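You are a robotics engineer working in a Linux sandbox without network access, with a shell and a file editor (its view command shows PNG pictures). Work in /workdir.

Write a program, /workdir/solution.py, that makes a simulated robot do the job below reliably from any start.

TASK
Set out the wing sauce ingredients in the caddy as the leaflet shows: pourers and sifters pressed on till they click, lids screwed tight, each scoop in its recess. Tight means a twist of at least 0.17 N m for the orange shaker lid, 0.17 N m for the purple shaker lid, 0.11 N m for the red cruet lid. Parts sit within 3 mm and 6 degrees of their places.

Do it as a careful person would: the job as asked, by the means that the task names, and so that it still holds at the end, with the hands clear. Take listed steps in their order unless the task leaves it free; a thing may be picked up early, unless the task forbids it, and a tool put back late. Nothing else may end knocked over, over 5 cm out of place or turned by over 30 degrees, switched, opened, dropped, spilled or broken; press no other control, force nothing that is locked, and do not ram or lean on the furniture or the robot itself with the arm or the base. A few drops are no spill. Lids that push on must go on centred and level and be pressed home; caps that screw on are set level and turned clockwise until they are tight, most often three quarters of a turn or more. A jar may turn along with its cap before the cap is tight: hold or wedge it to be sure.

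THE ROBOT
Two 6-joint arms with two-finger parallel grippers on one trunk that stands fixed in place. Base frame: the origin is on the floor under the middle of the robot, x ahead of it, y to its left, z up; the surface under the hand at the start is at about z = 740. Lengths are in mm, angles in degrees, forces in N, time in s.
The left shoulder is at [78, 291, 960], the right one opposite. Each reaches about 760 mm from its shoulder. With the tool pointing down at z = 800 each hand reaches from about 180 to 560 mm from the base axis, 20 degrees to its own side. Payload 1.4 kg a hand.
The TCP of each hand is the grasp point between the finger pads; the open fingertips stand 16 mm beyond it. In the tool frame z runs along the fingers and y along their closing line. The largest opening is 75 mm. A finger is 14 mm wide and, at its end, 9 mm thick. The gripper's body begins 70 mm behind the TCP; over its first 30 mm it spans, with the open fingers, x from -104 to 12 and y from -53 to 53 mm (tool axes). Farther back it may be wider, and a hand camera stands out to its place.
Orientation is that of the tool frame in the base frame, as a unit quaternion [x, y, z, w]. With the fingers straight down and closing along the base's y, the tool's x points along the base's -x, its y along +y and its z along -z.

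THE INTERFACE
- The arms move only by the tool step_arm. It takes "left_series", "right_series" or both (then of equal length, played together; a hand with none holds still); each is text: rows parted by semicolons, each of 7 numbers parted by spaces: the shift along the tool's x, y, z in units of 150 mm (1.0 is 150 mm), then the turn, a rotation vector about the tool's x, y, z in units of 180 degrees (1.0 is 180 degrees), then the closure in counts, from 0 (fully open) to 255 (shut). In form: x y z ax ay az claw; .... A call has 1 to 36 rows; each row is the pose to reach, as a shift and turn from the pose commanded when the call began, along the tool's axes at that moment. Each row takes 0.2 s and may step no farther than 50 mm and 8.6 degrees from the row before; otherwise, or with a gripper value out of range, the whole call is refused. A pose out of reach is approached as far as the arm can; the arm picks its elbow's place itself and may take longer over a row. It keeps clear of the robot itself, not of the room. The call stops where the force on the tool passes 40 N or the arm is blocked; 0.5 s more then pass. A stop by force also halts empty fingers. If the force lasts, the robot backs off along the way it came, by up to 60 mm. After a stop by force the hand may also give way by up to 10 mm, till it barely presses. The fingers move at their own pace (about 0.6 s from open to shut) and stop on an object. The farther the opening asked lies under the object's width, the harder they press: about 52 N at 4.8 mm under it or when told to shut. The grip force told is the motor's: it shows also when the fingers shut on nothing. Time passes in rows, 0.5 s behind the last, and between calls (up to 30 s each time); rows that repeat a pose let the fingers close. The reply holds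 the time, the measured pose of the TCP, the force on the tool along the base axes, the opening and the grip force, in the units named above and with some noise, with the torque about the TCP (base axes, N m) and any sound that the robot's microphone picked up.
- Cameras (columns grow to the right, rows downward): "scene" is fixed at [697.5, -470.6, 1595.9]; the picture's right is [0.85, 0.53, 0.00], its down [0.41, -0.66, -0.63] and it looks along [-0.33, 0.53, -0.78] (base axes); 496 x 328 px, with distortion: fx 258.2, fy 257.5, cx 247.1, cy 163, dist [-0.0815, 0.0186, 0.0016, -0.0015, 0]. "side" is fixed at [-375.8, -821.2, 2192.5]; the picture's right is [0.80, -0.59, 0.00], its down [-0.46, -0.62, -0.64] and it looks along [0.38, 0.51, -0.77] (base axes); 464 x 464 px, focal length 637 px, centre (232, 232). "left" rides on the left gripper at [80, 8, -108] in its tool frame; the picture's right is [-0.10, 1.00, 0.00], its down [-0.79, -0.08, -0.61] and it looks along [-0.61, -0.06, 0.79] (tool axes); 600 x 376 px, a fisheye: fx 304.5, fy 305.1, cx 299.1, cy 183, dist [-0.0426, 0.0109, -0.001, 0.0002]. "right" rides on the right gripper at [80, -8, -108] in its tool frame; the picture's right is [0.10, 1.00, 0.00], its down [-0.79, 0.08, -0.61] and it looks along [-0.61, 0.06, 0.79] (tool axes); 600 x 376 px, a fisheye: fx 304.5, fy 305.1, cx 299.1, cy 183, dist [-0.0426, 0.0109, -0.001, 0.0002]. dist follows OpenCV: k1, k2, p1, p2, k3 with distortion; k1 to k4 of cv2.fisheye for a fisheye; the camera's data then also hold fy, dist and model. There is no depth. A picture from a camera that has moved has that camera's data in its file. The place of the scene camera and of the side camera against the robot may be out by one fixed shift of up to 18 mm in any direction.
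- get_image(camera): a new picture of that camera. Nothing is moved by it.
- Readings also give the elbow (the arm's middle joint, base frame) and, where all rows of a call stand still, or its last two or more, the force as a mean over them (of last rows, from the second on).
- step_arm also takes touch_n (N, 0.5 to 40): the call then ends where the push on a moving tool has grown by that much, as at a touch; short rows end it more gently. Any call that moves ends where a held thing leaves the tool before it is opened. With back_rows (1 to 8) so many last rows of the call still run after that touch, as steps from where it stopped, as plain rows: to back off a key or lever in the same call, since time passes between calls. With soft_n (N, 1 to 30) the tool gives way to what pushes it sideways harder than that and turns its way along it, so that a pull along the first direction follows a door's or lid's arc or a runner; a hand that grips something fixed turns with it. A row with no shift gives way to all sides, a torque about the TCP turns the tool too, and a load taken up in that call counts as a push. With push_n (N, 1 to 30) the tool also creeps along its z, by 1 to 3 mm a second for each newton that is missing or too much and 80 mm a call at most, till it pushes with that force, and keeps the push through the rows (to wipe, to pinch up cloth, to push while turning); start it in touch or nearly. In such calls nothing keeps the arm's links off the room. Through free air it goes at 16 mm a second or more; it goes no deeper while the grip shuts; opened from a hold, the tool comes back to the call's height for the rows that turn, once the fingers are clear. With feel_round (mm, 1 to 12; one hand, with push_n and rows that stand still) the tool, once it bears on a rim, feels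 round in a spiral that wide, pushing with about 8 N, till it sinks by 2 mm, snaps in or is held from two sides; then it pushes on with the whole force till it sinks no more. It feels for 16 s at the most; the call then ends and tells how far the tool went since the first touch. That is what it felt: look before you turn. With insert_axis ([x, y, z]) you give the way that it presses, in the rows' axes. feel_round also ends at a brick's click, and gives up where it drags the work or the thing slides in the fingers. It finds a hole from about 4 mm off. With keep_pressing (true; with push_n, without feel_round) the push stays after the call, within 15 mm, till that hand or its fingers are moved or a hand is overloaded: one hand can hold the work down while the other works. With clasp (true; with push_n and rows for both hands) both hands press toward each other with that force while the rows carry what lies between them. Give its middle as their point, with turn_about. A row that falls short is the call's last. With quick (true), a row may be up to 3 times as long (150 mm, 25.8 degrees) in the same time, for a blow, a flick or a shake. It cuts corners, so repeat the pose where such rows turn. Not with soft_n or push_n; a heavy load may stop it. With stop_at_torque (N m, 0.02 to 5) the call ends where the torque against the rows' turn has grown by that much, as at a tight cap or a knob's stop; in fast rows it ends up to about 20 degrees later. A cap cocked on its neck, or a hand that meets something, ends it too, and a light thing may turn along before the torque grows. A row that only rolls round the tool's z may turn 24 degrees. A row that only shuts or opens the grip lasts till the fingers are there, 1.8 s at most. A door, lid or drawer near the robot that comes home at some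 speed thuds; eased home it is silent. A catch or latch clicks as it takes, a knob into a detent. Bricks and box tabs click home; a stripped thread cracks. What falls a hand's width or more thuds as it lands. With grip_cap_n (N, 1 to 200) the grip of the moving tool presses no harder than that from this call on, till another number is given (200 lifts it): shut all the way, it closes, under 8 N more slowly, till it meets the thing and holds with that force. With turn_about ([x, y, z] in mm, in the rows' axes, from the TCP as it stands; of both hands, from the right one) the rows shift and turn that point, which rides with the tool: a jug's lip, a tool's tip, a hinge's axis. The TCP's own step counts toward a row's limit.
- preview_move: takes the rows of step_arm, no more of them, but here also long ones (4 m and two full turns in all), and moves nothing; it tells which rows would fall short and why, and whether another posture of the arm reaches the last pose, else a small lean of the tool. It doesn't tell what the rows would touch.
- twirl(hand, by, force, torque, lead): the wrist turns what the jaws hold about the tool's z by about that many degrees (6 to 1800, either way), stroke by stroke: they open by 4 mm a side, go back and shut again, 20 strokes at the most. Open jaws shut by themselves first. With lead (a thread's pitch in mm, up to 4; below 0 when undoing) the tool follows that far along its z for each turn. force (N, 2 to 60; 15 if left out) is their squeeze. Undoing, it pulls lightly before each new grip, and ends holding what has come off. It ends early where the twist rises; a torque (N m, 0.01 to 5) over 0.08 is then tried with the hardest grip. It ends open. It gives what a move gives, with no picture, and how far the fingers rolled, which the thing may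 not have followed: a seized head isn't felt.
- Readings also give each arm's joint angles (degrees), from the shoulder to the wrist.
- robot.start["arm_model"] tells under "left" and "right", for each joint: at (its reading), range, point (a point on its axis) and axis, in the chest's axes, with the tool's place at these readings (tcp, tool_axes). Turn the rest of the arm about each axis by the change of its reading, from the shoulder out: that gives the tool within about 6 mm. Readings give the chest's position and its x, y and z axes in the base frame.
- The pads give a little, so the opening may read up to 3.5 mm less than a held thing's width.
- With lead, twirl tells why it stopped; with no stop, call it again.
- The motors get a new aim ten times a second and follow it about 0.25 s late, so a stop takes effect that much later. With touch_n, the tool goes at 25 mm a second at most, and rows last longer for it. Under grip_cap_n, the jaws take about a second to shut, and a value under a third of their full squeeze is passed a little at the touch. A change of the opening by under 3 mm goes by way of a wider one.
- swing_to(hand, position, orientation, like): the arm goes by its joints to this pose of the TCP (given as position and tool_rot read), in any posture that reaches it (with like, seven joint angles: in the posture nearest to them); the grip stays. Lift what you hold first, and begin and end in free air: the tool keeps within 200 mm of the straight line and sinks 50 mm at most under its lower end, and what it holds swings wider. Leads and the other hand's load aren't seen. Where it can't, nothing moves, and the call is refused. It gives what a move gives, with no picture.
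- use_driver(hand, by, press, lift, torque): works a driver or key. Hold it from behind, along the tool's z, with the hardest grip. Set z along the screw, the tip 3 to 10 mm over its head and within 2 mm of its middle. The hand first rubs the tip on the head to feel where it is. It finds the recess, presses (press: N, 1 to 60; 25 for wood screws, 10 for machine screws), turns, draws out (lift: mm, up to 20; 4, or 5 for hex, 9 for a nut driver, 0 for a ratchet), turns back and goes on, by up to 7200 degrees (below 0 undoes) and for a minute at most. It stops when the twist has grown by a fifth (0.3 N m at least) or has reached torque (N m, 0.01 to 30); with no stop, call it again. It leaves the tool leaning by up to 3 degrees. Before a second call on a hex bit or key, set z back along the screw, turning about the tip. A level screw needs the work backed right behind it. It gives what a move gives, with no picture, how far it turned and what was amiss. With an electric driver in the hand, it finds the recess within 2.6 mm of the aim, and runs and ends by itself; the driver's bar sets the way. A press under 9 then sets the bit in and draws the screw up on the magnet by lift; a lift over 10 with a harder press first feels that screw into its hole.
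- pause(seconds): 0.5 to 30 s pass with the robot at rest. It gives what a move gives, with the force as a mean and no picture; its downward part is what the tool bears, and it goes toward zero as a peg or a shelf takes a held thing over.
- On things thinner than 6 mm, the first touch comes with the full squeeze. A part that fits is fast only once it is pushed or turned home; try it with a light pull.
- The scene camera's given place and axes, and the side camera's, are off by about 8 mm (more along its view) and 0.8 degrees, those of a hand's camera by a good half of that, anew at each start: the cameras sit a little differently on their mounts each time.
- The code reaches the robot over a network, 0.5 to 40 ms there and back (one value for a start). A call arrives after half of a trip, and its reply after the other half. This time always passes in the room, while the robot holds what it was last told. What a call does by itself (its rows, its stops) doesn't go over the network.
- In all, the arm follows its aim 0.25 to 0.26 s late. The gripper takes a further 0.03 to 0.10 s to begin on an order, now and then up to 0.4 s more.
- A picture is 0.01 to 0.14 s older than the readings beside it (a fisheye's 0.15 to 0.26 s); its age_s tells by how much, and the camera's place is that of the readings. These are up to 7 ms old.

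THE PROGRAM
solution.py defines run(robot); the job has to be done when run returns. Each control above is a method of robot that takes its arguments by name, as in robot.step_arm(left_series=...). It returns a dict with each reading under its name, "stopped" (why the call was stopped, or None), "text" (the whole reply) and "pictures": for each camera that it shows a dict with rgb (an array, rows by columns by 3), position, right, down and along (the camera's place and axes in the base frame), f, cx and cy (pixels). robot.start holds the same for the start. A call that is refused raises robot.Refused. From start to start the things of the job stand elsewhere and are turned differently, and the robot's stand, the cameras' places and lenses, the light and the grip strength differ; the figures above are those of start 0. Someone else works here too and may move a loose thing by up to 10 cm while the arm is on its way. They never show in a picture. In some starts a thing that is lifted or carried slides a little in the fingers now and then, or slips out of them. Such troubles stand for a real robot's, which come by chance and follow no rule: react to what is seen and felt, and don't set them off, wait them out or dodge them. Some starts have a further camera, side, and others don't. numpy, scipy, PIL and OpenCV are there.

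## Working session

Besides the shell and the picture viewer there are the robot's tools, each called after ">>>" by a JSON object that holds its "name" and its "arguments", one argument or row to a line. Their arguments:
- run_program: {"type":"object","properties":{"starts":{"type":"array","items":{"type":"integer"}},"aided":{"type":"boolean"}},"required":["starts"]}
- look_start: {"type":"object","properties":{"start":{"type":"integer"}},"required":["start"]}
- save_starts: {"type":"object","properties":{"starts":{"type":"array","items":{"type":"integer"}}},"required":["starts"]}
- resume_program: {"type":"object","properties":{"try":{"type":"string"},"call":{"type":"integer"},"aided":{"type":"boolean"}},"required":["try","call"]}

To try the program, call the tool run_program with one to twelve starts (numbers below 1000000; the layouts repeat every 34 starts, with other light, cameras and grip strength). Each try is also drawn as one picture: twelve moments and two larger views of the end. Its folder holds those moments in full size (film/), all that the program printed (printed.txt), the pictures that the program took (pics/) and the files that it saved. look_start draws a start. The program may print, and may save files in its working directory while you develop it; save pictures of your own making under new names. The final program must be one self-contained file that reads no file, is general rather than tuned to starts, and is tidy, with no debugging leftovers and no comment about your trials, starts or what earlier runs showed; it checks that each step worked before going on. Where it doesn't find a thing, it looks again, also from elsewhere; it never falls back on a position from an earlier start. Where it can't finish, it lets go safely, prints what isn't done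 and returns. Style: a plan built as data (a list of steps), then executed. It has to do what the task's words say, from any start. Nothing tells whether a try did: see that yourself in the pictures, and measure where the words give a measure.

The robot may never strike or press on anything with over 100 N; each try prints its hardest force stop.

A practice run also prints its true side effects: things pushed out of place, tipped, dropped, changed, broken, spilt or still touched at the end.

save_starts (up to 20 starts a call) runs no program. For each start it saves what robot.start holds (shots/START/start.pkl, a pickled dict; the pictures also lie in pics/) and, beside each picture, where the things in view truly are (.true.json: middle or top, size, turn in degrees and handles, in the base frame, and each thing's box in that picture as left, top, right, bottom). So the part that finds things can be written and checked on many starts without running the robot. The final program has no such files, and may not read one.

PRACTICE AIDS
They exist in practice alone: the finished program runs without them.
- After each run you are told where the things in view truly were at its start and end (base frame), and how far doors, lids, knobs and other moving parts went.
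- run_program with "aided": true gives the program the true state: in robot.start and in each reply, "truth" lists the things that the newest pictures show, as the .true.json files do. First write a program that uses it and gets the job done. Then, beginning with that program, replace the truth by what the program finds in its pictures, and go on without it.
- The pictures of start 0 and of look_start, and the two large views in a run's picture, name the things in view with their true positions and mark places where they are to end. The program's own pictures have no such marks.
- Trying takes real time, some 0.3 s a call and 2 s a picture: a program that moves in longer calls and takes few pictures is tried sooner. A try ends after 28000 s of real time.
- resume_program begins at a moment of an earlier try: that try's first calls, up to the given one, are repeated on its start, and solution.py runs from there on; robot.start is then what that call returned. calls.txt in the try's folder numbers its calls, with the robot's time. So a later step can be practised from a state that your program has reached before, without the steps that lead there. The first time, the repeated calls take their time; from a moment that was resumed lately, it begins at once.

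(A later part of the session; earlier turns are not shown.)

```bash
cd /workdir && grep -vE "^[0-9]+ +(caddy|tap|descend)" runs/040_start1009/dev.txt | cut -c1-190 | head -170
```

```text
116 survey [346.  29. -91.] trays 2 leaf True soy:4 vinegar:4 maple:7 ginger:7 garlic:3 blue:1 beige:0 yellow:1 white:3 red:? orange:1 purple:1 hts:4 ts:1 hTB:4 TB:3 cpu 241
CK 116 survey
116 STEP <lambda> survey True 116 calls cpu 240
CK 116 before ginger shaker
116 take ginger left
120    see ginger ok sup 0.77 seen 1.00 ch [-3.6 -2.3  0.5  0.   0.   1.4] lean 0.0 err [-1.1  2.2  0.5]
120    see maple NO sup 0.00 seen 0.00 ch [0. 0. 0. 0. 0. 0.] lean 0.0 err [-3.3  1.3  0.5]
126    see ginger ok sup 0.67 seen 1.00 ch [ 0.1  1.5  0.5 -0.1  0.   0.3] lean 0.0 err [-2.3  1.4  1. ]
129   closed off [ 0.1  0.7 -1. ] opening 41.6 / 34.9 F [-0.3 -0.2  0.8]
ginger shaker: the grip missed
CK 131 search ginger shaker
140 SEARCH ginger shaker found [-414.   27.   48.] lean 0 true (array([-412.,   25.,   48.]), 0) cpu 11
140 take ginger left
143    see ginger ok sup 0.69 seen 1.00 ch [-0.1  1.   0.7 -0.  -0.  -1.1] lean 0.0 err [-2.3  1.8  0.7]
143    see garlic NO sup 0.00 seen 0.00 ch [0. 0. 0. 0. 0. 0.] lean 0.0 err [-1.   1.7  0.7]
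143    see vinegar NO sup 0.00 seen 0.00 ch [0. 0. 0. 0. 0. 0.] lean 0.0 err [-1.   1.2  0.7]
149    see ginger ok sup 0.63 seen 1.00 ch [-0.3  0.5  0.1 -0.1 -0.  -0.1] lean 0.1 err [-2.6  1.3  0.7]
153   closed off [1.8 1.8 4. ] opening 34.0 / 34.9 F [-0.6  0.   3.9]
155    see ginger ok sup 0.62 seen 0.92 ch [ 0.2  0.   0.1 -0.1  0.2 -2.5] lean 0.3 err [-4.4  3.6 -4.1]
156   taken stance [382. 447. 868.  41.  11.] open 34.0 in hand [18.1 -0.1 93.1] F [-0.3 -0.2 -1.6] true [-416.6   30.7   32. ] yaw -158 tilt 0
159    see ginger ok sup 0.74 seen 0.91 ch [-0.1 -0.2  0.2  0.1 -0.  -0.6] lean 0.1 err [ 1.9  2.3 -5. ]
162    see ginger ok sup 0.74 seen 0.91 ch [-0.1 -0.   0.2  0.1 -0.  -0.2] lean 0.6 err [ 2.5  2.4 -3.8]
162   approach off [ 4.1  5.2 33.2  0.5 -0.3 -0.2] push 0.6 heard '' stop None [-11.  11.] true [-1.3 77.  47. ] yaw 89 tilt 1
168   STIR (4.5, 7, 1.0)
175   let_go off [-1.7 -2.8  0.2 -0.4  0.2  0. ] push 0.2 heard '' stop None  true [-2.3 74.  10. ] yaw 89 tilt 0
178    see ginger ok sup 0.76 seen 0.91 ch [ 0.4  0.6  0.1 -0.   0.1 -0.5] lean 0.1 err [-0.2  0.8  0.1]
178   check_seat ginger 0.8
178   left True true [-2.3 74.  10. ] yaw 89 tilt 0 seat [-2.9 74.2 10. ]
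178 STEP set_in ginger shaker True 62 calls cpu 26
CK 178 before garlic shaker
178 take garlic left
181    see garlic ok sup 0.66 seen 1.00 ch [-1.   0.6 -2.1  0.   0.  -0.4] lean 0.1 err [-0.9  1.5 -2.1]
186    see garlic ok sup 0.64 seen 1.00 ch [ 0.4 -0.7  0.1  0.1  0.1  0.2] lean 0.2 err [-0.2  1.8 -2.1]
190   !! MOVED garlic [-4. -1.  0.] to [284.0, 356.0, 791.0] yaw 176.0 -177.0 tilt 0 0
191   closed off [ 1.3  0.6 -0.3] opening 53.7 / 42.7 F [0.1 0.1 0.4]
garlic shaker: the grip missed
CK 193 search garlic shaker
211 SEARCH garlic shaker found [-326.  -65.   51.] lean 0 true (array([-326.,  -66.,   51.]), 0) cpu 9
211 take garlic left
214    see garlic ok sup 0.73 seen 1.00 ch [ 0.9  0.4  0.5  0.1 -0.1  0.3] lean 0.1 err [-0.3  1.6  0.5]
218    see garlic ok sup 0.73 seen 1.00 ch [ 0.1  0.1  0.2  0.  -0.1 -0. ] lean 0.2 err [-0.3  1.8  0.7]
221   !! MOVED garlic [-19.  14.   0.] to [265.0, 370.0, 791.0] yaw -177.0 -166.0 tilt 0 0
222   closed off [ 3.8 -0.3  1.2] opening 0.1 / 42.7 F [ 0.4 -0.1  0.8]
garlic shaker: the grip missed
CK 224 search garlic shaker
233 SEARCH garlic shaker found [-340.  -84.   51.] lean 0 true (array([-339.,  -85.,   51.]), 0) cpu 9
233 take garlic left
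236    see garlic ok sup 0.68 seen 1.00 ch [-0.2 -0.2  1.1 -0.1 -0.1 -0.5] lean 0.1 err [-0.9  0.5  1.1]
241    see garlic ok sup 0.68 seen 1.00 ch [-0.2  0.2 -0.1 -0.  -0.1 -0.1] lean 0.2 err [-1.1  0.3  1. ]
244   closed off [3.1 3.  1.9] opening 41.8 / 42.7 F [-0.4 -0.2  3. ]
246    see garlic ok sup 0.65 seen 0.90 ch [ -2.1   0.1   0.5   0.4   0.6 -17.3] lean 0.6 err [-3.4  0.  -2.6]
247   taken stance [269. 375. 876.  53.  21.] open 41.8 in hand [36.8  2.4 91.6] F [ 0.2 -0.3 -2.3] true [-344.7  -80.    36. ] yaw -93 tilt 1
250    see garlic ok sup 0.74 seen 0.90 ch [ 0.6 -0.7  0.7  0.1  0.1  0.5] lean 0.5 err [ 0.5 -0.5 -1.4]
253    see garlic ok sup 0.73 seen 0.91 ch [ 0.  -0.1  0.3  0.   0.   0.2] lean 0.6 err [ 0.5  0.3 -0.3]
253   approach off [-3.4  8.  37.7  0.5  0.4  0.5] push 0.3 heard '' stop None [-60.  21.] true [70.7 77.2 48. ] yaw 91 tilt 0
259   STIR (4.5, 7, 1.0)
273   let_go off [ 1.  -2.3  2.6 -0.4 -0.3 -0. ] push -0.3 heard '' stop None  true [63.7 74.1 10. ] yaw 90 tilt 0
276    see garlic ok sup 0.74 seen 0.92 ch [-0.1  0.4  0.2 -0.  -0.   0.1] lean 0.0 err [-0.2  0.2  0.2]
276   check_seat garlic 0.5
276   left True true [63.7 74.1 10. ] yaw 90 tilt 0 seat [63.1 74.2 10. ]
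276 STEP set_in garlic shaker True 98 calls cpu 33
CK 276 before soy cruet
276 take soy left
279    see soy ok sup 0.75 seen 1.00 ch [-1.8  0.2 -0.6 -0.1 -0.1 -0. ] lean 0.1 err [ 0.9  1.8 -0.6]
284    see soy ok sup 0.69 seen 1.00 ch [ 0.   0.1 -0.  -0.  -0.1 -0. ] lean 0.2 err [ 0.8  1.8 -0.6]
286   !! MOVED soy [-2. -3.  2.] to [506.0, 162.0, 803.0] yaw -109.0 -136.0 tilt 0 6
287   closed off [ 4.9 -1.8  4.3] opening 0.1 / 19.0 F [0.2 0.1 1. ]
soy cruet: the grip missed
288   !! MOVED soy [ 7. -3. -2.] to [512.0, 158.0, 801.0] yaw -136.0 -136.0 tilt 6 0
CK 289 search soy cruet
298 SEARCH soy cruet found [-130.  169.   61.] lean 0 true (array([-132.,  166.,   61.]), 0) cpu 3
298 take soy left
301    see soy ok sup 0.69 seen 1.00 ch [-1.8  1.1 -0.5  0.  -0.1 -0. ] lean 0.1 err [ 1.   1.4 -0.5]
305    see soy ok sup 0.69 seen 1.00 ch [ 0.2  0.3  0.8 -0.  -0.1  0. ] lean 0.2 err [0.7 1.6 0.3]
307   !! MOVED soy [ 5. -3.  0.] to [517.0, 155.0, 801.0] yaw -136.0 -136.0 tilt 0 0
308   closed off [ 1.3 -0.7  3.8] opening 18.1 / 19.0 F [ 0.7 -0.2  1.4]
310    see soy ok sup 0.69 seen 0.77 ch [ 1.4  0.4  0.7 -0.1  0.1  0. ] lean 0.2 err [-1.7  3.3 -4.1]
311   taken stance [518. 158. 893.  47.  11.] open 18.1 in hand [ 19.5   0.6 120.7] F [-1.8  0.3 -2.7] true [-131.1  175.7   30. ] yaw -45 tilt 0
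314    see soy ok sup 0.72 seen 0.77 ch [ 0.2  0.1  0.3  0.  -0.   0. ] lean 0.0 err [ 3.   1.6 -3.7]
317    see soy ok sup 0.73 seen 0.77 ch [ 0.   0.   0.2  0.  -0.  -0. ] lean 0.0 err [ 1.6  1.4 -3.5]
317   approach off [ 4.   2.5 30.5 -0.   0.   0.1] push 0.2 heard '' stop None [-44.  10.] true [-123.3   74.9   44. ] yaw -140 tilt 1
329   let_go off [ 0.   0.2  1.5 -0.  -0.1 -0. ] push 0.2 heard '' stop None  true [-125.3   73.8   10. ] yaw -140 tilt 0
332    see soy ok sup 0.71 seen 0.88 ch [ 0.7  0.3  0.1  0.   0.1 -0. ] lean 0.1 err [0.1 0.7 0.1]
332   check_seat soy 0.8
332   left True true [-125.3   73.8   10. ] yaw -140 tilt 0 seat [-125.9   74.2   10. ]
332 STEP set_in soy cruet True 56 calls cpu 12
CK 332 before vinegar cruet
332 take vinegar left
335    see vinegar ok sup 0.76 seen 1.00 ch [-0.4 -1.3 -0.  -0.1 -0.   0. ] lean 0.1 err [ 0.5  0.6 -0. ]
340    see vinegar ok sup 0.77 seen 1.00 ch [ 0.1 -0.3 -0.1 -0.  -0.1 -0. ] lean 0.1 err [ 0.8  0.7 -0.1]
344   closed off [2.7 0.9 3.1] opening 23.8 / 24.7 F [-0.5  0.1  2.5]
346    see vinegar ok sup 0.75 seen 0.80 ch [-2.7 -0.5 -0.4  0.  -0.7 -0. ] lean 0.9 err [ 0.3  5.3 -5.1]
347   taken stance [398. 310. 897.  -2.  11.] open 23.8 in hand [ 26.4  -1.1 120. ] F [ 0.2 -0.  -3. ] true [-279.8   46.1   34. ] yaw -29 tilt 0
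350    see vinegar ok sup 0.79 seen 0.80 ch [-0.6  0.1 -0.  -0.   0.1  0. ] lean 0.5 err [ 1.7  3.3 -5.3]
353    see vinegar ok sup 0.83 seen 0.80 ch [-0.3  0.   0.1 -0.   0.1 -0. ] lean 0.2 err [ 2.5  2.3 -4.6]
353   approach off [ 6.2  1.3 28.4 -0.2 -0.2 -0.1] push 0.2 heard '' stop None [-1. 10.] true [-64.4  77.9  43. ] yaw -60 tilt 1
366   let_go off [-3.7 -0.1 -2.5 -0.   0.8 -0.1] push 0.0 heard '' stop None  true [-64.3  73.9  10. ] yaw -59 tilt 0
369    see vinegar ok sup 0.84 seen 0.89 ch [ 0.5  0.4  0.1  0.  -0.  -0. ] lean 0.0 err [0.3 0.9 0.1]
369   check_seat vinegar 0.6
369   left True true [-64.3  73.9  10. ] yaw -59 tilt 0 seat [-63.9  74.2  10. ]
369 STEP set_in vinegar cruet True 37 calls cpu 12
CK 369 before maple cruet
369 take maple left
372    see maple ok sup 0.78 seen 0.90 ch [-0.8 -1.5 -1.4 -0.  -0.   0.7] lean 0.1 err [-0.5  1.6 -1.4]
376    see maple ok sup 0.74 seen 0.98 ch [ 0.1  0.2  0.7 -0.  -0.  -0. ] lean 0.1 err [-0.7  1.6 -0.6]
380   closed off [2.5 1.3 1.1] opening 22.1 / 22.9 F [-0.1  0.3  1.3]
382    see maple ok sup 0.79 seen 0.81 ch [-3.7  0.4 -1.1  1.   0.4 -4.8] lean 1.0 err [-4.6  3.  -4.9]
383   taken stance [266. 447. 904.   8.  27.] open 22.1 in hand [ 59.1   2.1 115.4] F [-0.1  0.1 -3.4] true [-415.6  -84.3   36. ] yaw -170 tilt 1
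386    see maple ok sup 0.71 seen 0.81 ch [-0.2 -0.3  0.5  0.1 -0.   0.1] lean 0.8 err [ 4.4  1.6 -3.4]
389    see maple ok sup 0.73 seen 0.81 ch [-0.2 -0.2  0.4  0.  -0.   0. ] lean 0.3 err [ 4.   2.1 -2.7]
389   approach off [ 5.6  2.2 31.3 -0.3 -0.1  0. ] push 0.9 heard '' stop None [-8. 26.] true [130.7  74.3  44. ] yaw 90 tilt 0
395   STIR (4.5, 7, 1.0)
402   let_go off [-1.4 -1.6 -0.3 -0.3  0.2 -0.1] push -0.2 heard '' stop None  true [129.7  74.3  10. ] yaw 91 tilt 0
405    see maple ok sup 0.79 seen 0.87 ch [ 0.   0.5  0.  -0.   0.   0.2] lean 0.0 err [-0.6  0.4  0. ]
405   check_seat maple 0.5
405   left True true [129.7  74.3  10. ] yaw 91 tilt 0 seat [129.1  74.2  10. ]
405 STEP set_in maple cruet True 36 calls cpu 11
CK 405 before beige pourer
405 take beige left
408    see beige NO sup 0.00 seen 0.00 ch [0. 0. 0. 0. 0. 0.] lean 0.0 err [1.7 0.1 0.5]
408    see yellow NO sup 0.00 seen 0.00 ch [0. 0. 0. 0. 0. 0.] lean 0.0 err [ 0.9 -0.1  0. ]
414    see beige NO sup 0.00 seen 0.00 ch [0. 0. 0. 0. 0. 0.] lean 0.0 err [1.7 0.1 0.5]
419   closed off [ 0.1 -0.9  4. ] opening 43.1 / 31.5 F [-0.   1.4  3. ]
beige pourer: a finger stands on something
420 take beige left
423    see beige NO sup 0.00 seen 0.00 ch [0. 0. 0. 0. 0. 0.] lean 0.0 err [1.7 0.  0.5]
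428    see beige NO sup 0.00 seen 0.00 ch [0. 0. 0. 0. 0. 0.] lean 0.0 err [1.7 0.  0.5]
435   closed off [ 0.2 -1.6  3.7] opening 43.1 / 31.5 F [-0.5  1.8  3.2]
beige pourer: a finger stands on something
436 take beige left
439    see beige ok sup 0.64 seen 0.37 ch [ 0.7  1.9 -0.  -0.   0.  -0. ] lean 0.0 err [-0.2  0.7  0.5]
439    see yellow NO sup 0.00 seen 0.00 ch [0. 0. 0. 0. 0. 0.] lean 0.0 err [-0.   0.2 -0. ]
445    see beige NO sup 0.00 seen 0.00 ch [0. 0. 0. 0. 0. 0.] lean 0.0 err [-0.2  0.7  0.5]
451   closed off [ 0.4 -1.   4. ] opening 43.1 / 31.5 F [0.2 0.2 4.3]
beige pourer: a finger stands on something
452 take beige left
455    see beige NO sup 0.00 seen 0.00 ch [0. 0. 0. 0. 0. 0.] lean 0.0 err [-0.2  0.7  0.5]
461    see beige NO sup 0.00 seen 0.00 ch [0. 0. 0. 0. 0. 0.] lean 0.0 err [-0.2  0.7  0.5]
467   closed off [-1.1 -0.2  3.9] opening 42.8 / 31.5 F [-0.3  2.1  4.1]
beige pourer: a finger stands on something
468 STEP press_on beige pourer False 63 calls cpu 61
477 STEP look_over scoops True 9 calls cpu 2
486 STEP look_over scoops True 9 calls cpu 2
495 STEP look_over scoops True 9 calls cpu 2
501 STEP look_over scoops True 6 calls cpu 1
510 STEP look_over scoops True 9 calls cpu 2
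511 STEP park left hand True 1 calls cpu 0
```

```bash
cd /workdir && cat src/04_arm.py; for s in 205 207 211; do grep -E "STEP" runs/040_start$s/dev.txt; done
```

```text
# ---------------------------------------------------------------------------- arms

CALL_ROWS = 36
STIFFNESS = np.radians([80.0, 80.0, 80.0, 10.0, 10.0, 10.0])
FRICTION = np.array([0.13, 0.28, 0.22, 0.16, 0.16, 0.16])
GRIP_POINT = np.array([0.0, 0.0, 9.0])


class Setback(Exception):
    """Something did not go as planned."""


class Impasse(Setback):
    """A setback that another try is unlikely to mend."""


MISHAPS = Setback, ValueError  # The latter comes from a fit or a choice that has nothing to go by.


class Arm:
    """Moves one arm. Poses are true ones: the calibration turns them into readings and back.

    The joints are soft springs, so the commands lead them by what friction, the load and any
    wanted push ask for.
    """

    def __init__(self, robot, hand, calibration):
        self.robot, self.hand, self.calibration = robot, hand, calibration
        self.closure, self.weight, self.heard, self.stop, self.moved = 0, 0.0, "", None, False
        self.play, self.joints = np.zeros(6), None
        self.read(robot.start)
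        self.command = self.joints
        self.lens = Shot(robot.start["pictures"][hand], hand)
        cover_gripper(self.lens, nominal_mount(hand))

    def read(self, reply):
        hand = self.hand
        reading = pose(Rotation.from_quat(reply[hand + "_tool_rot"]).as_matrix(), reply[hand + "_position"])
        self.opening = reply[hand + "_width"]
        self.force = np.array(reply.get(hand + "_mean force", reply[hand + "_contact_force"]), float)
        self.moment = np.array(reply[hand + "_moment"], float)
        self.heard += str(reply.get("heard", ""))
        self.pass_through(joints_for(hand, reading))

    def pass_through(self, joints):
        """Keeps track of the side of its play on which each gear lies."""
        if self.joints is not None:
            self.play = np.clip(self.play + (joints - self.joints) / 0.25, -1, 1)
        self.joints = joints

    @property
    def tool(self):
        return self.calibration.tool(self.hand, self.joints, self.play)

    @property
    def push(self):
        """How hard the tool, or what it holds, bears down."""
        return self.force[2] + self.weight

    def joints_at(self, tools):
        joints = self.calibration.readings(self.hand, tools)
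        for _ in range(2):
            play = np.clip(self.play + (joints - self.joints) / 0.25, -1, 1)
            joints = self.calibration.readings(self.hand, tools, joints, play)
        if not ((joints > JOINT_LOW + [0, 0, 17, 0, 0, 0]) & (joints < JOINT_HIGH)).all():
            raise Setback("a pose is out of reach")
        return joints

    def lead(self, joints, push=0.0):
        """The lead that carries the load and bears down by push."""
        tools = forward(self.hand, joints[..., None, :] + np.vstack([np.zeros(6), 1e-3 * np.eye(6)]))[0]
        heights = apply(tools, GRIP_POINT)[..., 2] / 1000
        return (heights[..., 1:] - heights[..., :1]) * (self.weight - push) / np.radians(1e-3) / STIFFNESS

    def send(self, rows):
        """Runs through rows of joint commands; tells whether all of them were run."""
        rows = np.clip(rows, JOINT_LOW, JOINT_HIGH)
        for first in range(0, len(rows), CALL_ROWS):
            part = rows[first:first + CALL_ROWS]
            steps = twist(inverse(forward(self.hand, self.command)[0]) @ forward(self.hand, part)[0])
            series = "; ".join(" ".join(f"{v:.6f}" for v in step / np.repeat([150, 180], 3)) + f" {self.closure}"
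                               for step in steps)
            try:
                reply = self.robot.step_arm(**{self.hand + "_series": series})
            except self.robot.Refused as refusal:
                raise Setback(str(refusal)) from refusal
            short = [key for key in reply if key.startswith(self.hand + " hand out")]
            self.stop = reply["stopped"] or (short[0] if short else None)
            self.read(reply)
            self.command, self.moved = part[-1], True
            if self.stop:
                self.command = self.joints + (0 if "measured" in self.stop else self.lead(self.joints))
                return False
        return True

    def pace(self, rows, speed, start):
        """Rows along a way through the joints: at most speed mm a second, eased at both ends."""
        rows = np.vstack([start, rows])
        tools = forward(self.hand, rows)[0]
        steps = twist(inverse(tools[:-1]) @ tools[1:])
        turning = min(7.0, 1.5 + speed / 25)
        lengths = np.max([norm(steps[:, :3]) / (0.2 * speed), norm(steps[:, 3:]) / turning,
                          np.abs(np.diff(rows, axis=0)).max(1) / 10], 0)
        way = np.r_[0, np.cumsum(lengths + 1e-6)]
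        count = int(np.ceil(way[-1] + min(2, way[-1])))
        shares = np.minimum(np.minimum(np.arange(1, count + 1), np.arange(count, 0, -1)), 3)
        marks = way[-1] * np.cumsum(shares) / shares.sum()
        return np.stack([np.interp(marks, way, column) for column in rows.T], -1)

    def drive(self, way, speed, push=0.0, rest=0):
        """Takes the joints along a way; push is reached during its first rows."""
        way = self.pace(way, speed, self.joints)
        rub, rubs = np.zeros(6), []
        for step in np.diff(np.vstack([self.joints, way]), axis=0):
            rub = np.clip(rub + step / 0.08, -1, 1)
            rubs.append(rub)
        leads, before = self.lead(way, push), self.command - self.joints
        blend = np.minimum(np.arange(1, len(way) + 1) / min(len(way), 3), 1)[:, None]
        rows = np.vstack([self.command, way + before + blend * (leads - before) + FRICTION * rubs])
        tools = forward(self.hand, rows)[0]
        strides = twist(inverse(tools[:-1]) @ tools[1:])
        counts = np.ceil(np.maximum(norm(strides[:, :3]) / 46, norm(strides[:, 3:]) / 8) + 1e-9).astype(int)
        rows = np.vstack([np.linspace(a, b, n + 1)[1:] for a, b, n in zip(rows, rows[1:], counts)] + [rows[-1]] * rest)
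        play = self.play
        whole = self.send(rows)
        if whole and len(way) > 8:
            for step in np.diff(way, axis=0):
                play = np.clip(play + step / 0.25, -1, 1)
            self.play = play
        return whole

    def move(self, tools, speed=200.0):
        """Through free air; learns from where the arm came to rest."""
        way = self.joints_at(tools)
        if not self.drive(way, speed, rest=2):
            raise Setback(self.stop)
        miss = self.joints - way[-1]
        off = forward(self.hand, self.joints)[0][:3, 3] - forward(self.hand, way[-1])[0][:3, 3]
        pressed = (self.force + self.weight * UP) @ unit(off)
        if abs(self.push) > 5 or (norm(off) > 6 and pressed > 4):
            raise Setback("the hand met something")
        self.command = self.command + np.clip(miss - 0.65 * np.clip(miss, -0.4, 0.4), -1.5, 1.5)

    def slide(self, tool, speed=80.0):
        self.move(between(self.tool, tool, 8), speed)

    def bear(self, tool, push, speed=30.0):
        """Toward a pose at which the tool is to bear on something."""
        return self.drive(self.joints_at(between(self.tool, tool, 4)), speed, push, rest=3)

    def settle(self, tool, within=0.8, point=GRIP_POINT, tries=6):
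        """Comes to a pose; what counts is how far a point of the tool's frame is off, sideways above all."""
        for _ in range(tries):
            if norm((apply(self.tool, point) - apply(tool, point)) * [1, 1, 0.6]) < within:
                break
            self.slide(tool, 50)

    def stir(self, tool, pivot, radius, swing, push):
        """Rubs round a pose in a widening spiral, swinging about an upright, so that a part finds its hole."""
        count = np.arange(1, 37)
        growth = (0.25 + 0.75 * count / 32) * (count <= 32)
        circles = rotate(rz(45 * count), [radius, 0, 0]) * growth[:, None]
        turns = rz(swing * growth * np.sin(count * np.pi / 6.4))
        way = self.joints_at(pose(turns, pivot + circles) @ shift(*-pivot) @ tool)
        self.send(way + self.lead(way, push))

    def strength(self):
        """The hardest push that the wrist can give here before the arm counts as blocked."""
        return 11.0 / np.abs(self.lead(self.joints, self.weight + 1.0)[3:5]).max()

    def aim_fingers(self, width):
        """The fingers go to this opening with the next move."""
        self.closure = int(np.clip(round(255 * (1 - width / 75)), 0, 255))

    def grip(self, width):
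        self.aim_fingers(width)
        self.send(np.tile(self.command, (4, 1)))

    def grasp(self, width):
        """Shuts the fingers; tells whether they stop on something of this width."""
        self.grip(0)
        return -5 < self.opening - width < 2.5

    def come_to_rest(self):
        for _ in range(4):
            before = self.tool
            self.read(self.robot.pause(seconds=0.5))
            if norm(twist(inverse(before) @ self.tool)) < 1.0:
                break

    def look(self):
        self.come_to_rest()
        shot = Shot(self.robot.get_image(camera=self.hand)["pictures"][self.hand], self.hand, self.opening)
        self.pass_through(shot.joints)
        shot.play = self.play
        shot.camera = self.calibration.camera(self.hand, shot.joints, shot.play)
        cover_gripper(shot, self.calibration.mount[self.hand])
        return shot
68 STEP <lambda> survey True 68 calls cpu 138
128 STEP set_in ginger shaker True 60 calls cpu 32
200 STEP set_in garlic shaker False 72 calls cpu 130
311 STEP set_in vinegar cruet True 111 calls cpu 42
375 STEP set_in maple cruet True 64 calls cpu 17
441 STEP set_in soy cruet True 66 calls cpu 19
450 STEP look_over scoops True 9 calls cpu 1
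459 STEP look_over scoops True 9 calls cpu 2
468 STEP look_over scoops True 9 calls cpu 2
477 STEP look_over scoops True 9 calls cpu 2
486 STEP look_over scoops True 9 calls cpu 2
487 STEP park left hand True 1 calls cpu 0
68 STEP <lambda> survey True 68 calls cpu 137
162 STEP set_in ginger shaker True 94 calls cpu 82
229 STEP set_in soy cruet True 67 calls cpu 13
288 STEP set_in vinegar cruet True 59 calls cpu 23
399 STEP set_in garlic shaker True 111 calls cpu 90
429 STEP set_in maple cruet False 30 calls cpu 31
430 STEP park left hand True 1 calls cpu 0
93 STEP <lambda> survey True 93 calls cpu 333
226 STEP set_in ginger shaker False 133 calls cpu 255
377 STEP set_in garlic shaker True 151 calls cpu 159
437 STEP set_in soy cruet True 60 calls cpu 20
510 STEP set_in vinegar cruet False 73 calls cpu 84
571 STEP set_in maple cruet True 61 calls cpu 24
577 STEP look_over scoops True 6 calls cpu 1
586 STEP look_over scoops True 9 calls cpu 2
592 STEP look_over scoops True 6 calls cpu 1
598 STEP look_over scoops True 6 calls cpu 1
604 STEP look_over scoops True 6 calls cpu 1
605 STEP park left hand True 1 calls cpu 0
```

```bash
cd /workdir && cat src/03_calibration.py; grep -n "def find_mount" -B40 -A30 src/02_shapes.py | sed -n 1,140p
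```

```text
# ---------------------------------------------------------------------------- calibration

# How the true arm may differ from its readings: (count, deviation) of each kind of error.
ARM_ERRORS = {"base_shift": (3, 5.0), "base_lean": (2, 0.8), "zero": (6, 2.0), "sag": (3, 0.8), "slack": (6, 0.12),
              "length": (3, 0.7), "lens_shift": (3, 4.0), "lens_turn": (3, 0.35), "drift": (6, 0.07)}
ERROR_SIGMA = np.concatenate([[sigma] * count for count, sigma in ARM_ERRORS.values()])
ERROR_SPLITS = np.cumsum([count for count, _ in ARM_ERRORS.values()])[:-1]


def true_camera(hand, q, play, errors):
    """Where a hand's camera truly is at these joint readings; play is the side each gear lies on."""
    e, side = dict(zip(ARM_ERRORS, np.split(errors, ERROR_SPLITS, -1))), SIDE[hand]
    tool, chain = forward(hand, q)
    elbow, wrist, gripper = (norm((place - chain[..., 0, :])[..., :2])
                             for place in (chain[..., 1, :], chain[..., 2, :], apply(tool, (-44, 0, -110))))
    elbow = elbow * np.sign(q[..., 1])
    levers = np.stack([(gripper + 0.9 * wrist + 1.2 * elbow) / 1000, (gripper + 0.9 * wrist - 1.9 * elbow) / 500,
                       (gripper - wrist) / 100], -1)
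    q = q + e["zero"] + e["slack"] * play + e["drift"]
    q[..., 1:4] += e["sag"] * levers
    rot = rx(e["base_lean"][..., 0]) @ ry(e["base_lean"][..., 1]) @ rz(-side * q[..., 0])
    place = shoulder(hand) + e["base_shift"] + rot @ [20.0, 0, 0]
    for k, (angle, link) in enumerate(((q[..., 1], UPPER_ARM), (q[..., 2] - 90, FOREARM), (q[..., 3] - 90, WRIST))):
        rot = rot @ ry(angle)
        place = place + rot @ link + e["length"][..., k:k + 1] * (rot @ unit(np.array(link)))
    rot = rot @ rx(side * (q[..., 4] - 90)) @ rz(side * q[..., 5])
    return pose(rot @ DOWN, place + rot @ HAND) @ nominal_mount(hand) @ pose(turn(e["lens_turn"]), e["lens_shift"])


class Calibration:
    """A Kalman filter over both arms' errors and the caddy's place, fed by pictures of the caddy."""

    def __init__(self):
        size = len(ERROR_SIGMA)
        self.part = {hand: slice(k * size, (k + 1) * size) for k, hand in enumerate(SIDE)}
        self.sigma = np.r_[ERROR_SIGMA, ERROR_SIGMA, 300.0, 300.0, 90.0]
        self.state, self.covariance = np.zeros(len(self.sigma)), np.diag(self.sigma ** 2)
        self.mount = {hand: nominal_mount(hand) for hand in SIDE}
        self.last = {}

    @staticmethod
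    def _caddy(state):
        return pose(rz(state[..., -1]), np.stack([state[..., -3], state[..., -2], TABLE_Z + 0 * state[..., -1]], -1))

    @property
    def caddy(self):
        return self._caddy(self.state)

    def camera(self, hand, q, play):
        return true_camera(hand, q, play, self.state[self.part[hand]])

    def tool(self, hand, q, play):
        return self.camera(hand, q, play) @ inverse(self.mount[hand])

    def readings(self, hand, tools, guess=None, play=0.0):
        """What the motors read when the tool is truly at these poses; the better the guess, the closer."""
        q = joints_for(hand, tools) if guess is None else guess
        return joints_for(hand, forward(hand, q)[0] @ inverse(self.tool(hand, q, play)) @ tools)

    def travel(self, hand, q):
        """The small errors that no model explains fade and come anew as the arm moves."""
        moved = np.abs(q - self.last.get(hand, q))
        keep = np.exp(-moved / 8 - norm(moved) / 40)
        drift = np.arange(self.part[hand].stop - 6, self.part[hand].stop)
        self.state[drift] *= keep
        self.covariance[drift] *= keep[:, None]
        self.covariance[:, drift] *= keep
        self.covariance[drift, drift] += (1 - keep ** 2) * self.sigma[drift] ** 2 + 0.01 ** 2
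        self.last[hand] = q

    def loosen(self, shift_by, turn_by):
        """The caddy may have moved by about this much."""
        self.covariance = self.covariance + np.diag(np.r_[0 * self.sigma[3:], shift_by, shift_by, turn_by] ** 2)

    def _view(self, shot, around):
        """The caddy in the camera's frame at a state, and how its twist goes with the state."""
        states = around + np.vstack([np.zeros(len(around)), 1e-3 * np.eye(len(around))])
        views = inverse(true_camera(shot.hand, shot.joints, shot.play, states[:, self.part[shot.hand]]))
        views = views @ self._caddy(states)
        return views[0], twist(inverse(views[0]) @ views[1:]).T / 1e-3

    def expect(self, shot):
        self.travel(shot.hand, shot.joints)
        view, slope = self._view(shot, self.state)
        return view, slope @ self.covariance @ slope.T

    def update(self, shot, fit, around=None):
        self.travel(shot.hand, shot.joints)
        around = self.state if around is None else around
        view, slope = self._view(shot, around)
        miss = twist(inverse(view) @ fit.frame) - slope @ (self.state - around)
        noise = 2 * np.linalg.inv(fit.information + 1e-4 * np.eye(6))
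        gain = self.covariance @ slope.T @ np.linalg.inv(slope @ self.covariance @ slope.T + noise)
        self.state = self.state + gain @ miss
        self.covariance = self.covariance - gain @ slope @ self.covariance
        self.covariance = (self.covariance + self.covariance.T) / 2

    def start_over(self, sightings):
        """Solves anew from (shot, fit) pairs, however far the arms are out."""
        caddy = sightings[0][0].camera @ sightings[0][1].frame
        around = np.r_[np.zeros(len(self.sigma) - 3), caddy[:2, 3], yaw_of(caddy)]
        for _ in range(3):
            self.state = np.r_[np.zeros(len(around) - 3), around[-3:]]
            self.covariance, self.last = np.diag(self.sigma ** 2), {}
            for shot, fit in sightings:
                self.update(shot, fit, around)
            around = self.state


def cover_gripper(shot, mount, margin=2.5):
    """Marks the pixels that the hand's own gripper covers."""
    shot.clear = shot.lit.astype(np.uint8)
    part = np.linspace(0, 1, 5)[:, None, None, None]
    for hull in gripper_hulls(shot.opening):
        points = (hull[:, None] + part * (hull[None] - hull[:, None])).reshape(-1, 3)
        corners = cv2.convexHull(np.round(8 * shot.project(apply(inverse(mount), points))).astype(np.int32))
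        cv2.fillConvexPoly(shot.clear, corners, 0, shift=3)
        cv2.polylines(shot.clear, [corners], True, 0, int(2 * margin), shift=3)


def find_mount(shots):
    """The camera's true place on the gripper, from the fingers' outlines in some of its pictures."""
    nominal, total, moment = nominal_mount(shots[0].hand), np.zeros((6, 6)), np.zeros(6)
    sigma = np.array([5, 4, 5, 0.3, 0.3, 0.3])
    shots = [copy(shot) for shot in shots]
    for shot in shots:
        shot.clear = shot.lit.astype(np.uint8)
    fits = [locate(shot, lambda eye: finger_edges(shot.opening), inverse(nominal), sigma) for shot in shots]
    best = max(fit.support for fit in fits)
    for fit in fits:
        if fit.support > best - 0.12:
            total += fit.information
            moment += fit.information @ twist(nominal @ fit.frame)
    return inverse(from_twist(np.linalg.solve(total + 1e-6 * np.eye(6), moment))) @ nominal


def find_caddy(shot, hidden=None):
    """Looks for the caddy anywhere in a picture, even before the arm is calibrated."""
    grid, best = Grid((60, -270), (830, 500), 3.0), None
    edges = caddy_edges(np.array([0, 0, 1000.0]))
    hints = [hint for error in (-44, -22, 0, 22, 44)
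             for hint in sweep(shot, edges, grid, TABLE_Z + error, np.arange(0, 360, 4), 1.5, 3)]
    for _, frame in sorted(hints, key=lambda hint: -hint[0])[:6]:
        frame = inverse(shot.camera) @ frame
        ray = unit(inverse(frame)[:3, 3])
        covariance = np.diag(np.square([4, 4, 4, 3, 3, 2.0]))
        covariance[:3, :3] += 15 ** 2 * np.outer(ray, ray)
        for part in (1, 0.5, 0.2):
            fit = locate(shot, caddy_edges, frame, part * covariance, hidden)
            frame = fit.frame
        if fit.seen > 0.35 and (best is None or fit.support > best.support):
            best = fit
        if best is not None and best.support > 0.72:
            break
    return best if best is not None and best.support > 0.6 else None
```

```bash
cd /workdir && sed -n 1,246p src/01_vision.py
```

```text
# ---------------------------------------------------------------------------- pictures

EDGE_STRENGTH = 0.06


def sample(image, uv, mode=cv2.INTER_LINEAR):
    """Image values at the pixel places uv (... x 2); zero outside."""
    flat = np.asarray(uv, np.float32).reshape(-1, 2)
    count = len(flat)
    flat = np.concatenate([flat, np.zeros((-count % 1024 or 1024 * (count == 0), 2), np.float32)])
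    values = cv2.remap(image, flat.reshape(-1, 1024, 2), None, mode)
    return values.reshape((-1,) + image.shape[2:])[:count].reshape(np.shape(uv)[:-1] + image.shape[2:])


class Shot:
    """One picture of a hand's fisheye camera."""

    def __init__(self, picture, hand, opening=75.0):
        self.hand, self.opening = hand, opening
        self.rgb = picture["rgb"].astype(np.float32)
        self.focal = np.array([picture["f"], picture["fy"]])
        self.centre = np.array([picture["cx"], picture["cy"]])
        self.dist = np.array(picture["dist"], float)
        axes = Rotation.from_matrix(np.array([picture[k] for k in ("right", "down", "along")], float).T)
        self.camera = pose(axes.as_matrix(), picture["position"])
        self.joints = joints_for(hand, self.camera @ inverse(nominal_mount(hand)))
        rows, columns = np.indices(self.rgb.shape[:2])
        self.lit = np.hypot(columns - self.centre[0], rows - self.centre[1]) < 1.02 * self.focal[0]
        self.lit[:2] = self.lit[-2:] = self.lit[:, :2] = self.lit[:, -2:] = False
        self.clear = self.lit.astype(np.uint8)

    def project(self, points):
        """Pixels of points given in the camera's frame."""
        radius = np.hypot(points[..., 0], points[..., 1]) + 1e-9
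        angle = np.arctan2(radius, points[..., 2])
        bent = angle * (1 + np.polyval(np.r_[self.dist[::-1], 0], np.minimum(angle, 1.6) ** 2))
        return points[..., :2] * (bent / radius)[..., None] * self.focal + self.centre

    def pixels(self, points):
        """Pixels of points given in the base frame."""
        return self.project((points - self.camera[:3, 3]) @ self.camera[:3, :3])

    def quality(self, points, cameras=None):
        """How well points on the table show, from this camera or from others like it; 1 is good."""
        cameras = self.camera if cameras is None else cameras
        seen = apply(inverse(cameras), points)
        clear = sample(cv2.erode(self.clear, np.ones((25, 25), np.uint8)), self.project(seen), cv2.INTER_NEAREST)
        back, above = points[:, 0] - cameras[..., 0, 3, None], cameras[..., 2, 3, None] - points[:, 2]
        past_plate = back * (PLATE_Z - points[:, 2]) < (points[:, 0] - PLATE_X) * above
        return 300.0 * clear * past_plate * above / norm(seen) ** 2


@lru_cache(maxsize=6)
def slopes(shot, blur):
    """Colour gradients along columns and rows, as parts of the local brightness."""
    soft = cv2.GaussianBlur(shot.rgb, (0, 0), blur)
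    level = cv2.GaussianBlur(cv2.transform(shot.rgb, np.full((3, 3), 1 / 3)), (0, 0), blur + 1) + 25
    return [cv2.Sobel(soft, cv2.CV_32F, dx, 1 - dx, scale=(blur + 0.6) / 8) / level for dx in (1, 0)]


@dataclass
class Edges:
    """Sample points on a model's edges: place, direction, the way inward, colour step and weight."""
    places: np.ndarray
    along: np.ndarray
    inward: np.ndarray
    step: np.ndarray
    weight: np.ndarray

    def __getitem__(self, chosen):
        return Edges(*(column[chosen] for column in vars(self).values()))

    def __len__(self):
        return len(self.places)

    @staticmethod
    def of(places, along, inward, step=(0, 0, 0), weight=1.0):
        """A step of zero stands for any change of colour."""
        full = [np.broadcast_to(np.asarray(v, float), places.shape) for v in (along, inward, step)]
        return Edges(places, *full[:2], unit(full[2]), np.broadcast_to(weight, len(places)))

    @staticmethod
    def join(parts):
        return Edges(*(np.concatenate(columns) for columns in zip(*(vars(p).values() for p in parts))))


@dataclass
class Fit:
    """A model's pose in the camera's frame and how well the picture bears it out."""
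    frame: np.ndarray
    information: np.ndarray
    support: float
    seen: float
    surprise: float


def edge_pixels(shot, edges, frame):
    """Pixels of the edge points, their inward normals and how they move with the model's twist."""
    uv = shot.project(apply(frame, edges.places))
    tangent = shot.project(apply(frame, edges.places + 0.01 * edges.along)) - uv
    inward = shot.project(apply(frame, edges.places + 0.01 * edges.inward)) - uv
    normal = unit(tangent[:, ::-1] * [1, -1])
    normal *= np.where((normal * inward).sum(1) < 0, -1, 1)[:, None]
    moved = shot.project(apply(frame @ from_twist(0.01 * np.eye(6)), edges.places))
    return uv, normal, (moved - uv).transpose(1, 2, 0) / 0.01


def edge_strength(shot, blur, uv, normal, step):
    """How strongly the picture shows each edge (last but one axis of uv) at these pixels."""
    by_column, by_row = (sample(slope, uv) for slope in slopes(shot, blur))
    nx, ny = normal[:, :1].astype(np.float32), normal[:, 1:].astype(np.float32)
    across, along = by_column * nx + by_row * ny, by_row * nx - by_column * ny
    size = np.sqrt(np.einsum("...k,...k->...", across, across))
    strength = np.where(step.any(1), np.einsum("...nk,nk->...n", across, step.astype(np.float32)), size)
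    return np.maximum(strength - 0.5 * np.sqrt(np.einsum("...k,...k->...", along, along)), 0)


def nearest_edges(shot, uv, normal, step, reach):
    """Offsets along the normals to the best edge within reach, and the strengths there."""
    offsets = np.arange(-reach - 0.5, reach + 0.51, 0.5)
    strength = edge_strength(shot, 0.7, uv + offsets[:, None, None] * normal, normal, step)
    before, here, after = strength[:-2], strength[1:-1], strength[2:]
    peak = (here >= before) & (here > after)
    merit = peak * here / (here + EDGE_STRENGTH) * np.exp(-0.7 * (offsets[1:-1, None] / reach) ** 2)
    best, index = merit.argmax(0), np.arange(len(uv))
    found = merit[best, index] > 0
    offsets = offsets[1:-1][best]
    low, middle, high = edge_strength(shot, 0.7, uv + (offsets + [[-1], [0], [1]])[..., None] * normal, normal, step)
    fine = np.clip(0.5 * (low - high) / np.minimum(low - 2 * middle + high, -1e-6), -0.5, 0.5)
    return offsets + fine, here[best, index] * found


def search(shot, edges, frame, root, rng):
    """The twist, within the spread whose root is given, that lays the edges best on the picture's."""
    edges = edges[::1 + len(edges) // 160]
    uv, normal, motion = edge_pixels(shot, edges, frame)
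    motion = (motion @ root).astype(np.float32)
    across = np.einsum("nd,ndk->nk", normal, motion)
    if np.sqrt((across ** 2).sum(1).mean()) < 0.7:
        return np.zeros(6)
    mean, spread, best = np.zeros(6), 1.2 * np.eye(6), np.zeros(6)
    for count in (1500, 700, 500, 400, 300):
        pixels = np.sqrt(((across @ spread) ** 2).sum(1).mean())
        blur = 0.7 if pixels < 3 else 1.5 if pixels < 9 else 2.5
        tries = np.vstack([best, mean + rng.standard_normal((count, 6)) @ spread.T]).astype(np.float32)
        at = (tries @ motion.reshape(-1, 6).T).reshape(len(tries), -1, 2) + uv.astype(np.float32)
        strength = edge_strength(shot, blur, at, normal, edges.step)
        shown = np.where(sample(shot.clear, at, cv2.INTER_NEAREST), strength / (strength + EDGE_STRENGTH), 0.25)
        merit = shown @ edges.weight / edges.weight.sum() - 0.004 * (tries ** 2).sum(1)
        order = np.argsort(-merit)[:count // 25]
        best, mean = tries[order[0]], tries[order[:6]].mean(0)
        spread = np.linalg.cholesky(np.cov(tries[order].T) + 0.1 * spread @ spread.T)
        if pixels < 0.8:
            break
    return root @ best


def locate(shot, model, frame, sigma, hidden=None):
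    """Fits a model, expected at frame (camera's frame) within sigma, to the edges in a picture.

    sigma holds six deviations (shift and turn in the model's axes) or their covariance. model
    gives its edges as seen from an eye; hidden tells which points (camera's frame) are covered.
    """
    covariance = np.diag(np.square(sigma)) if np.ndim(sigma) == 1 else sigma
    prior, root, expected = np.linalg.inv(covariance), np.linalg.cholesky(covariance), frame

    def in_view(at):
        edges = model(inverse(at)[:3, 3])
        points = apply(at, edges.places)
        clear = sample(shot.clear, shot.project(points), cv2.INTER_NEAREST) > 0
        if hidden is not None:
            clear &= ~hidden(points)
        return edges[clear], edges.weight[clear].sum() / max(edges.weight.sum(), 1e-9)

    for stage, reach in enumerate((None, 2.5, 2.0, 1.5, 1.5)):
        edges, seen = in_view(frame)
        if len(edges) < 10:
            return Fit(expected, np.zeros((6, 6)), 0.0, 0.0, 0.0)
        if reach is None:
            frame = frame @ from_twist(search(shot, edges, frame, root, np.random.default_rng(stage)))
            continue
        uv, normal, motion = edge_pixels(shot, edges, frame)
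        slope = np.einsum("nd,ndk->nk", normal, motion)
        offset, strength = nearest_edges(shot, uv, normal, edges.step, reach)
        trust = strength / (strength + EDGE_STRENGTH)
        away, change = twist(inverse(expected) @ frame), np.zeros(6)
        for scale in (reach / 2, 0.7, 0.5, 0.5):
            weight = 2.0 * edges.weight * trust ** 2 / (1 + ((offset - slope @ change) / scale) ** 2)
            information = slope.T @ (slope * weight[:, None])
            change = np.linalg.solve(information + prior, slope.T @ (weight * offset) - prior @ away)
        frame = frame @ from_twist(change)
    agrees = np.minimum(2 * trust, 1) * np.exp(-0.5 * ((offset - slope @ change) / 0.8) ** 2)
    away = twist(inverse(expected) @ frame)
    return Fit(frame, information, float(agrees @ edges.weight / edges.weight.sum()), float(seen),
               float(np.sqrt(away @ prior @ away)))


class Grid:
    """A level raster over the table; its rows go with x, its columns with y."""

    def __init__(self, low, high, pitch):
        self.low, self.pitch = np.array(low, float), pitch
        self.shape = tuple(next_fast_len(int(size)) * 4 for size in np.ceil((high - self.low) / pitch / 4))
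        self.xy = self.low + pitch * np.stack(np.indices(self.shape), -1)

    def view(self, shot, height):
        """The picture as it lies on the plane at this height, and where it shows that plane."""
        coarse = self.xy[::4, ::4] + 1.5 * self.pitch
        uv = shot.pixels(np.concatenate([coarse, np.full(coarse.shape[:2] + (1,), height)], -1))
        uv = cv2.resize(uv.astype(np.float32), self.shape[::-1])
        return cv2.remap(shot.rgb, uv, None, cv2.INTER_LINEAR), cv2.remap(shot.clear, uv, None, cv2.INTER_NEAREST)

    def peaks(self, score, apart, count):
        """Cells of the highest scores, each the best within some distance."""
        size = 2 * int(apart / self.pitch) + 1
        cells = np.argwhere((score >= cv2.dilate(score, np.ones((size, size), np.uint8))) & (score > 0))
        return [tuple(cell) for cell in cells[np.argsort(-score[tuple(cells.T)])[:count]]]


def edge_field(colours, clear, blur):
    """Edges as complex numbers: twice their direction, and a size that saturates."""
    soft, total = cv2.GaussianBlur(colours, (0, 0), 0.7), np.ones((1, 3))
    level = cv2.GaussianBlur(cv2.transform(colours, total / 3), (0, 0), 2) + 25
    down, across = cv2.Sobel(soft, cv2.CV_32F, 0, 1), cv2.Sobel(soft, cv2.CV_32F, 1, 0)
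    real, imaginary = cv2.transform(down * down - across * across, total), cv2.transform(2 * down * across, total)
    scale = cv2.erode(clear, np.ones((5, 5), np.uint8)) / (np.hypot(real, imaginary) + (8 * EDGE_STRENGTH * level) ** 2)
    return cv2.GaussianBlur(real * scale, (0, 0), blur) + 1j * cv2.GaussianBlur(imaginary * scale, (0, 0), blur)


def sweep(shot, edges, grid, height, yaws, blur, count, favour=1.0):
    """The likeliest (score, frame) for a model of level edges that stands on a plane."""
    levels = np.unique(edges.places[:, 2])
    spectra = [fft2(edge_field(*grid.view(shot, height + level), blur)) for level in levels]
    scores = []
    for yaw in yaws:
        cells = np.round(edges.places @ rz(yaw).T / grid.pitch).astype(int)[:, :2] % grid.shape
        inward = edges.inward @ rz(yaw).T
        phase, total = edges.weight * (inward[:, 0] + 1j * inward[:, 1]) ** 2, 0
        for level, spectrum in zip(levels, spectra):
            pattern, chosen = np.zeros(grid.shape, np.complex64), edges.places[:, 2] == level
            np.add.at(pattern, tuple(cells[chosen].T), phase[chosen])
            total = total + spectrum * fft2(pattern).conj()
        scores.append(ifft2(total).real / edges.weight.sum())
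    score, turned = np.max(scores, 0) * favour, np.argmax(scores, 0)
    return [(score[cell], pose(rz(yaws[turned[cell]]), np.r_[grid.xy[cell], height]))
            for cell in grid.peaks(score, 12, count)]
```

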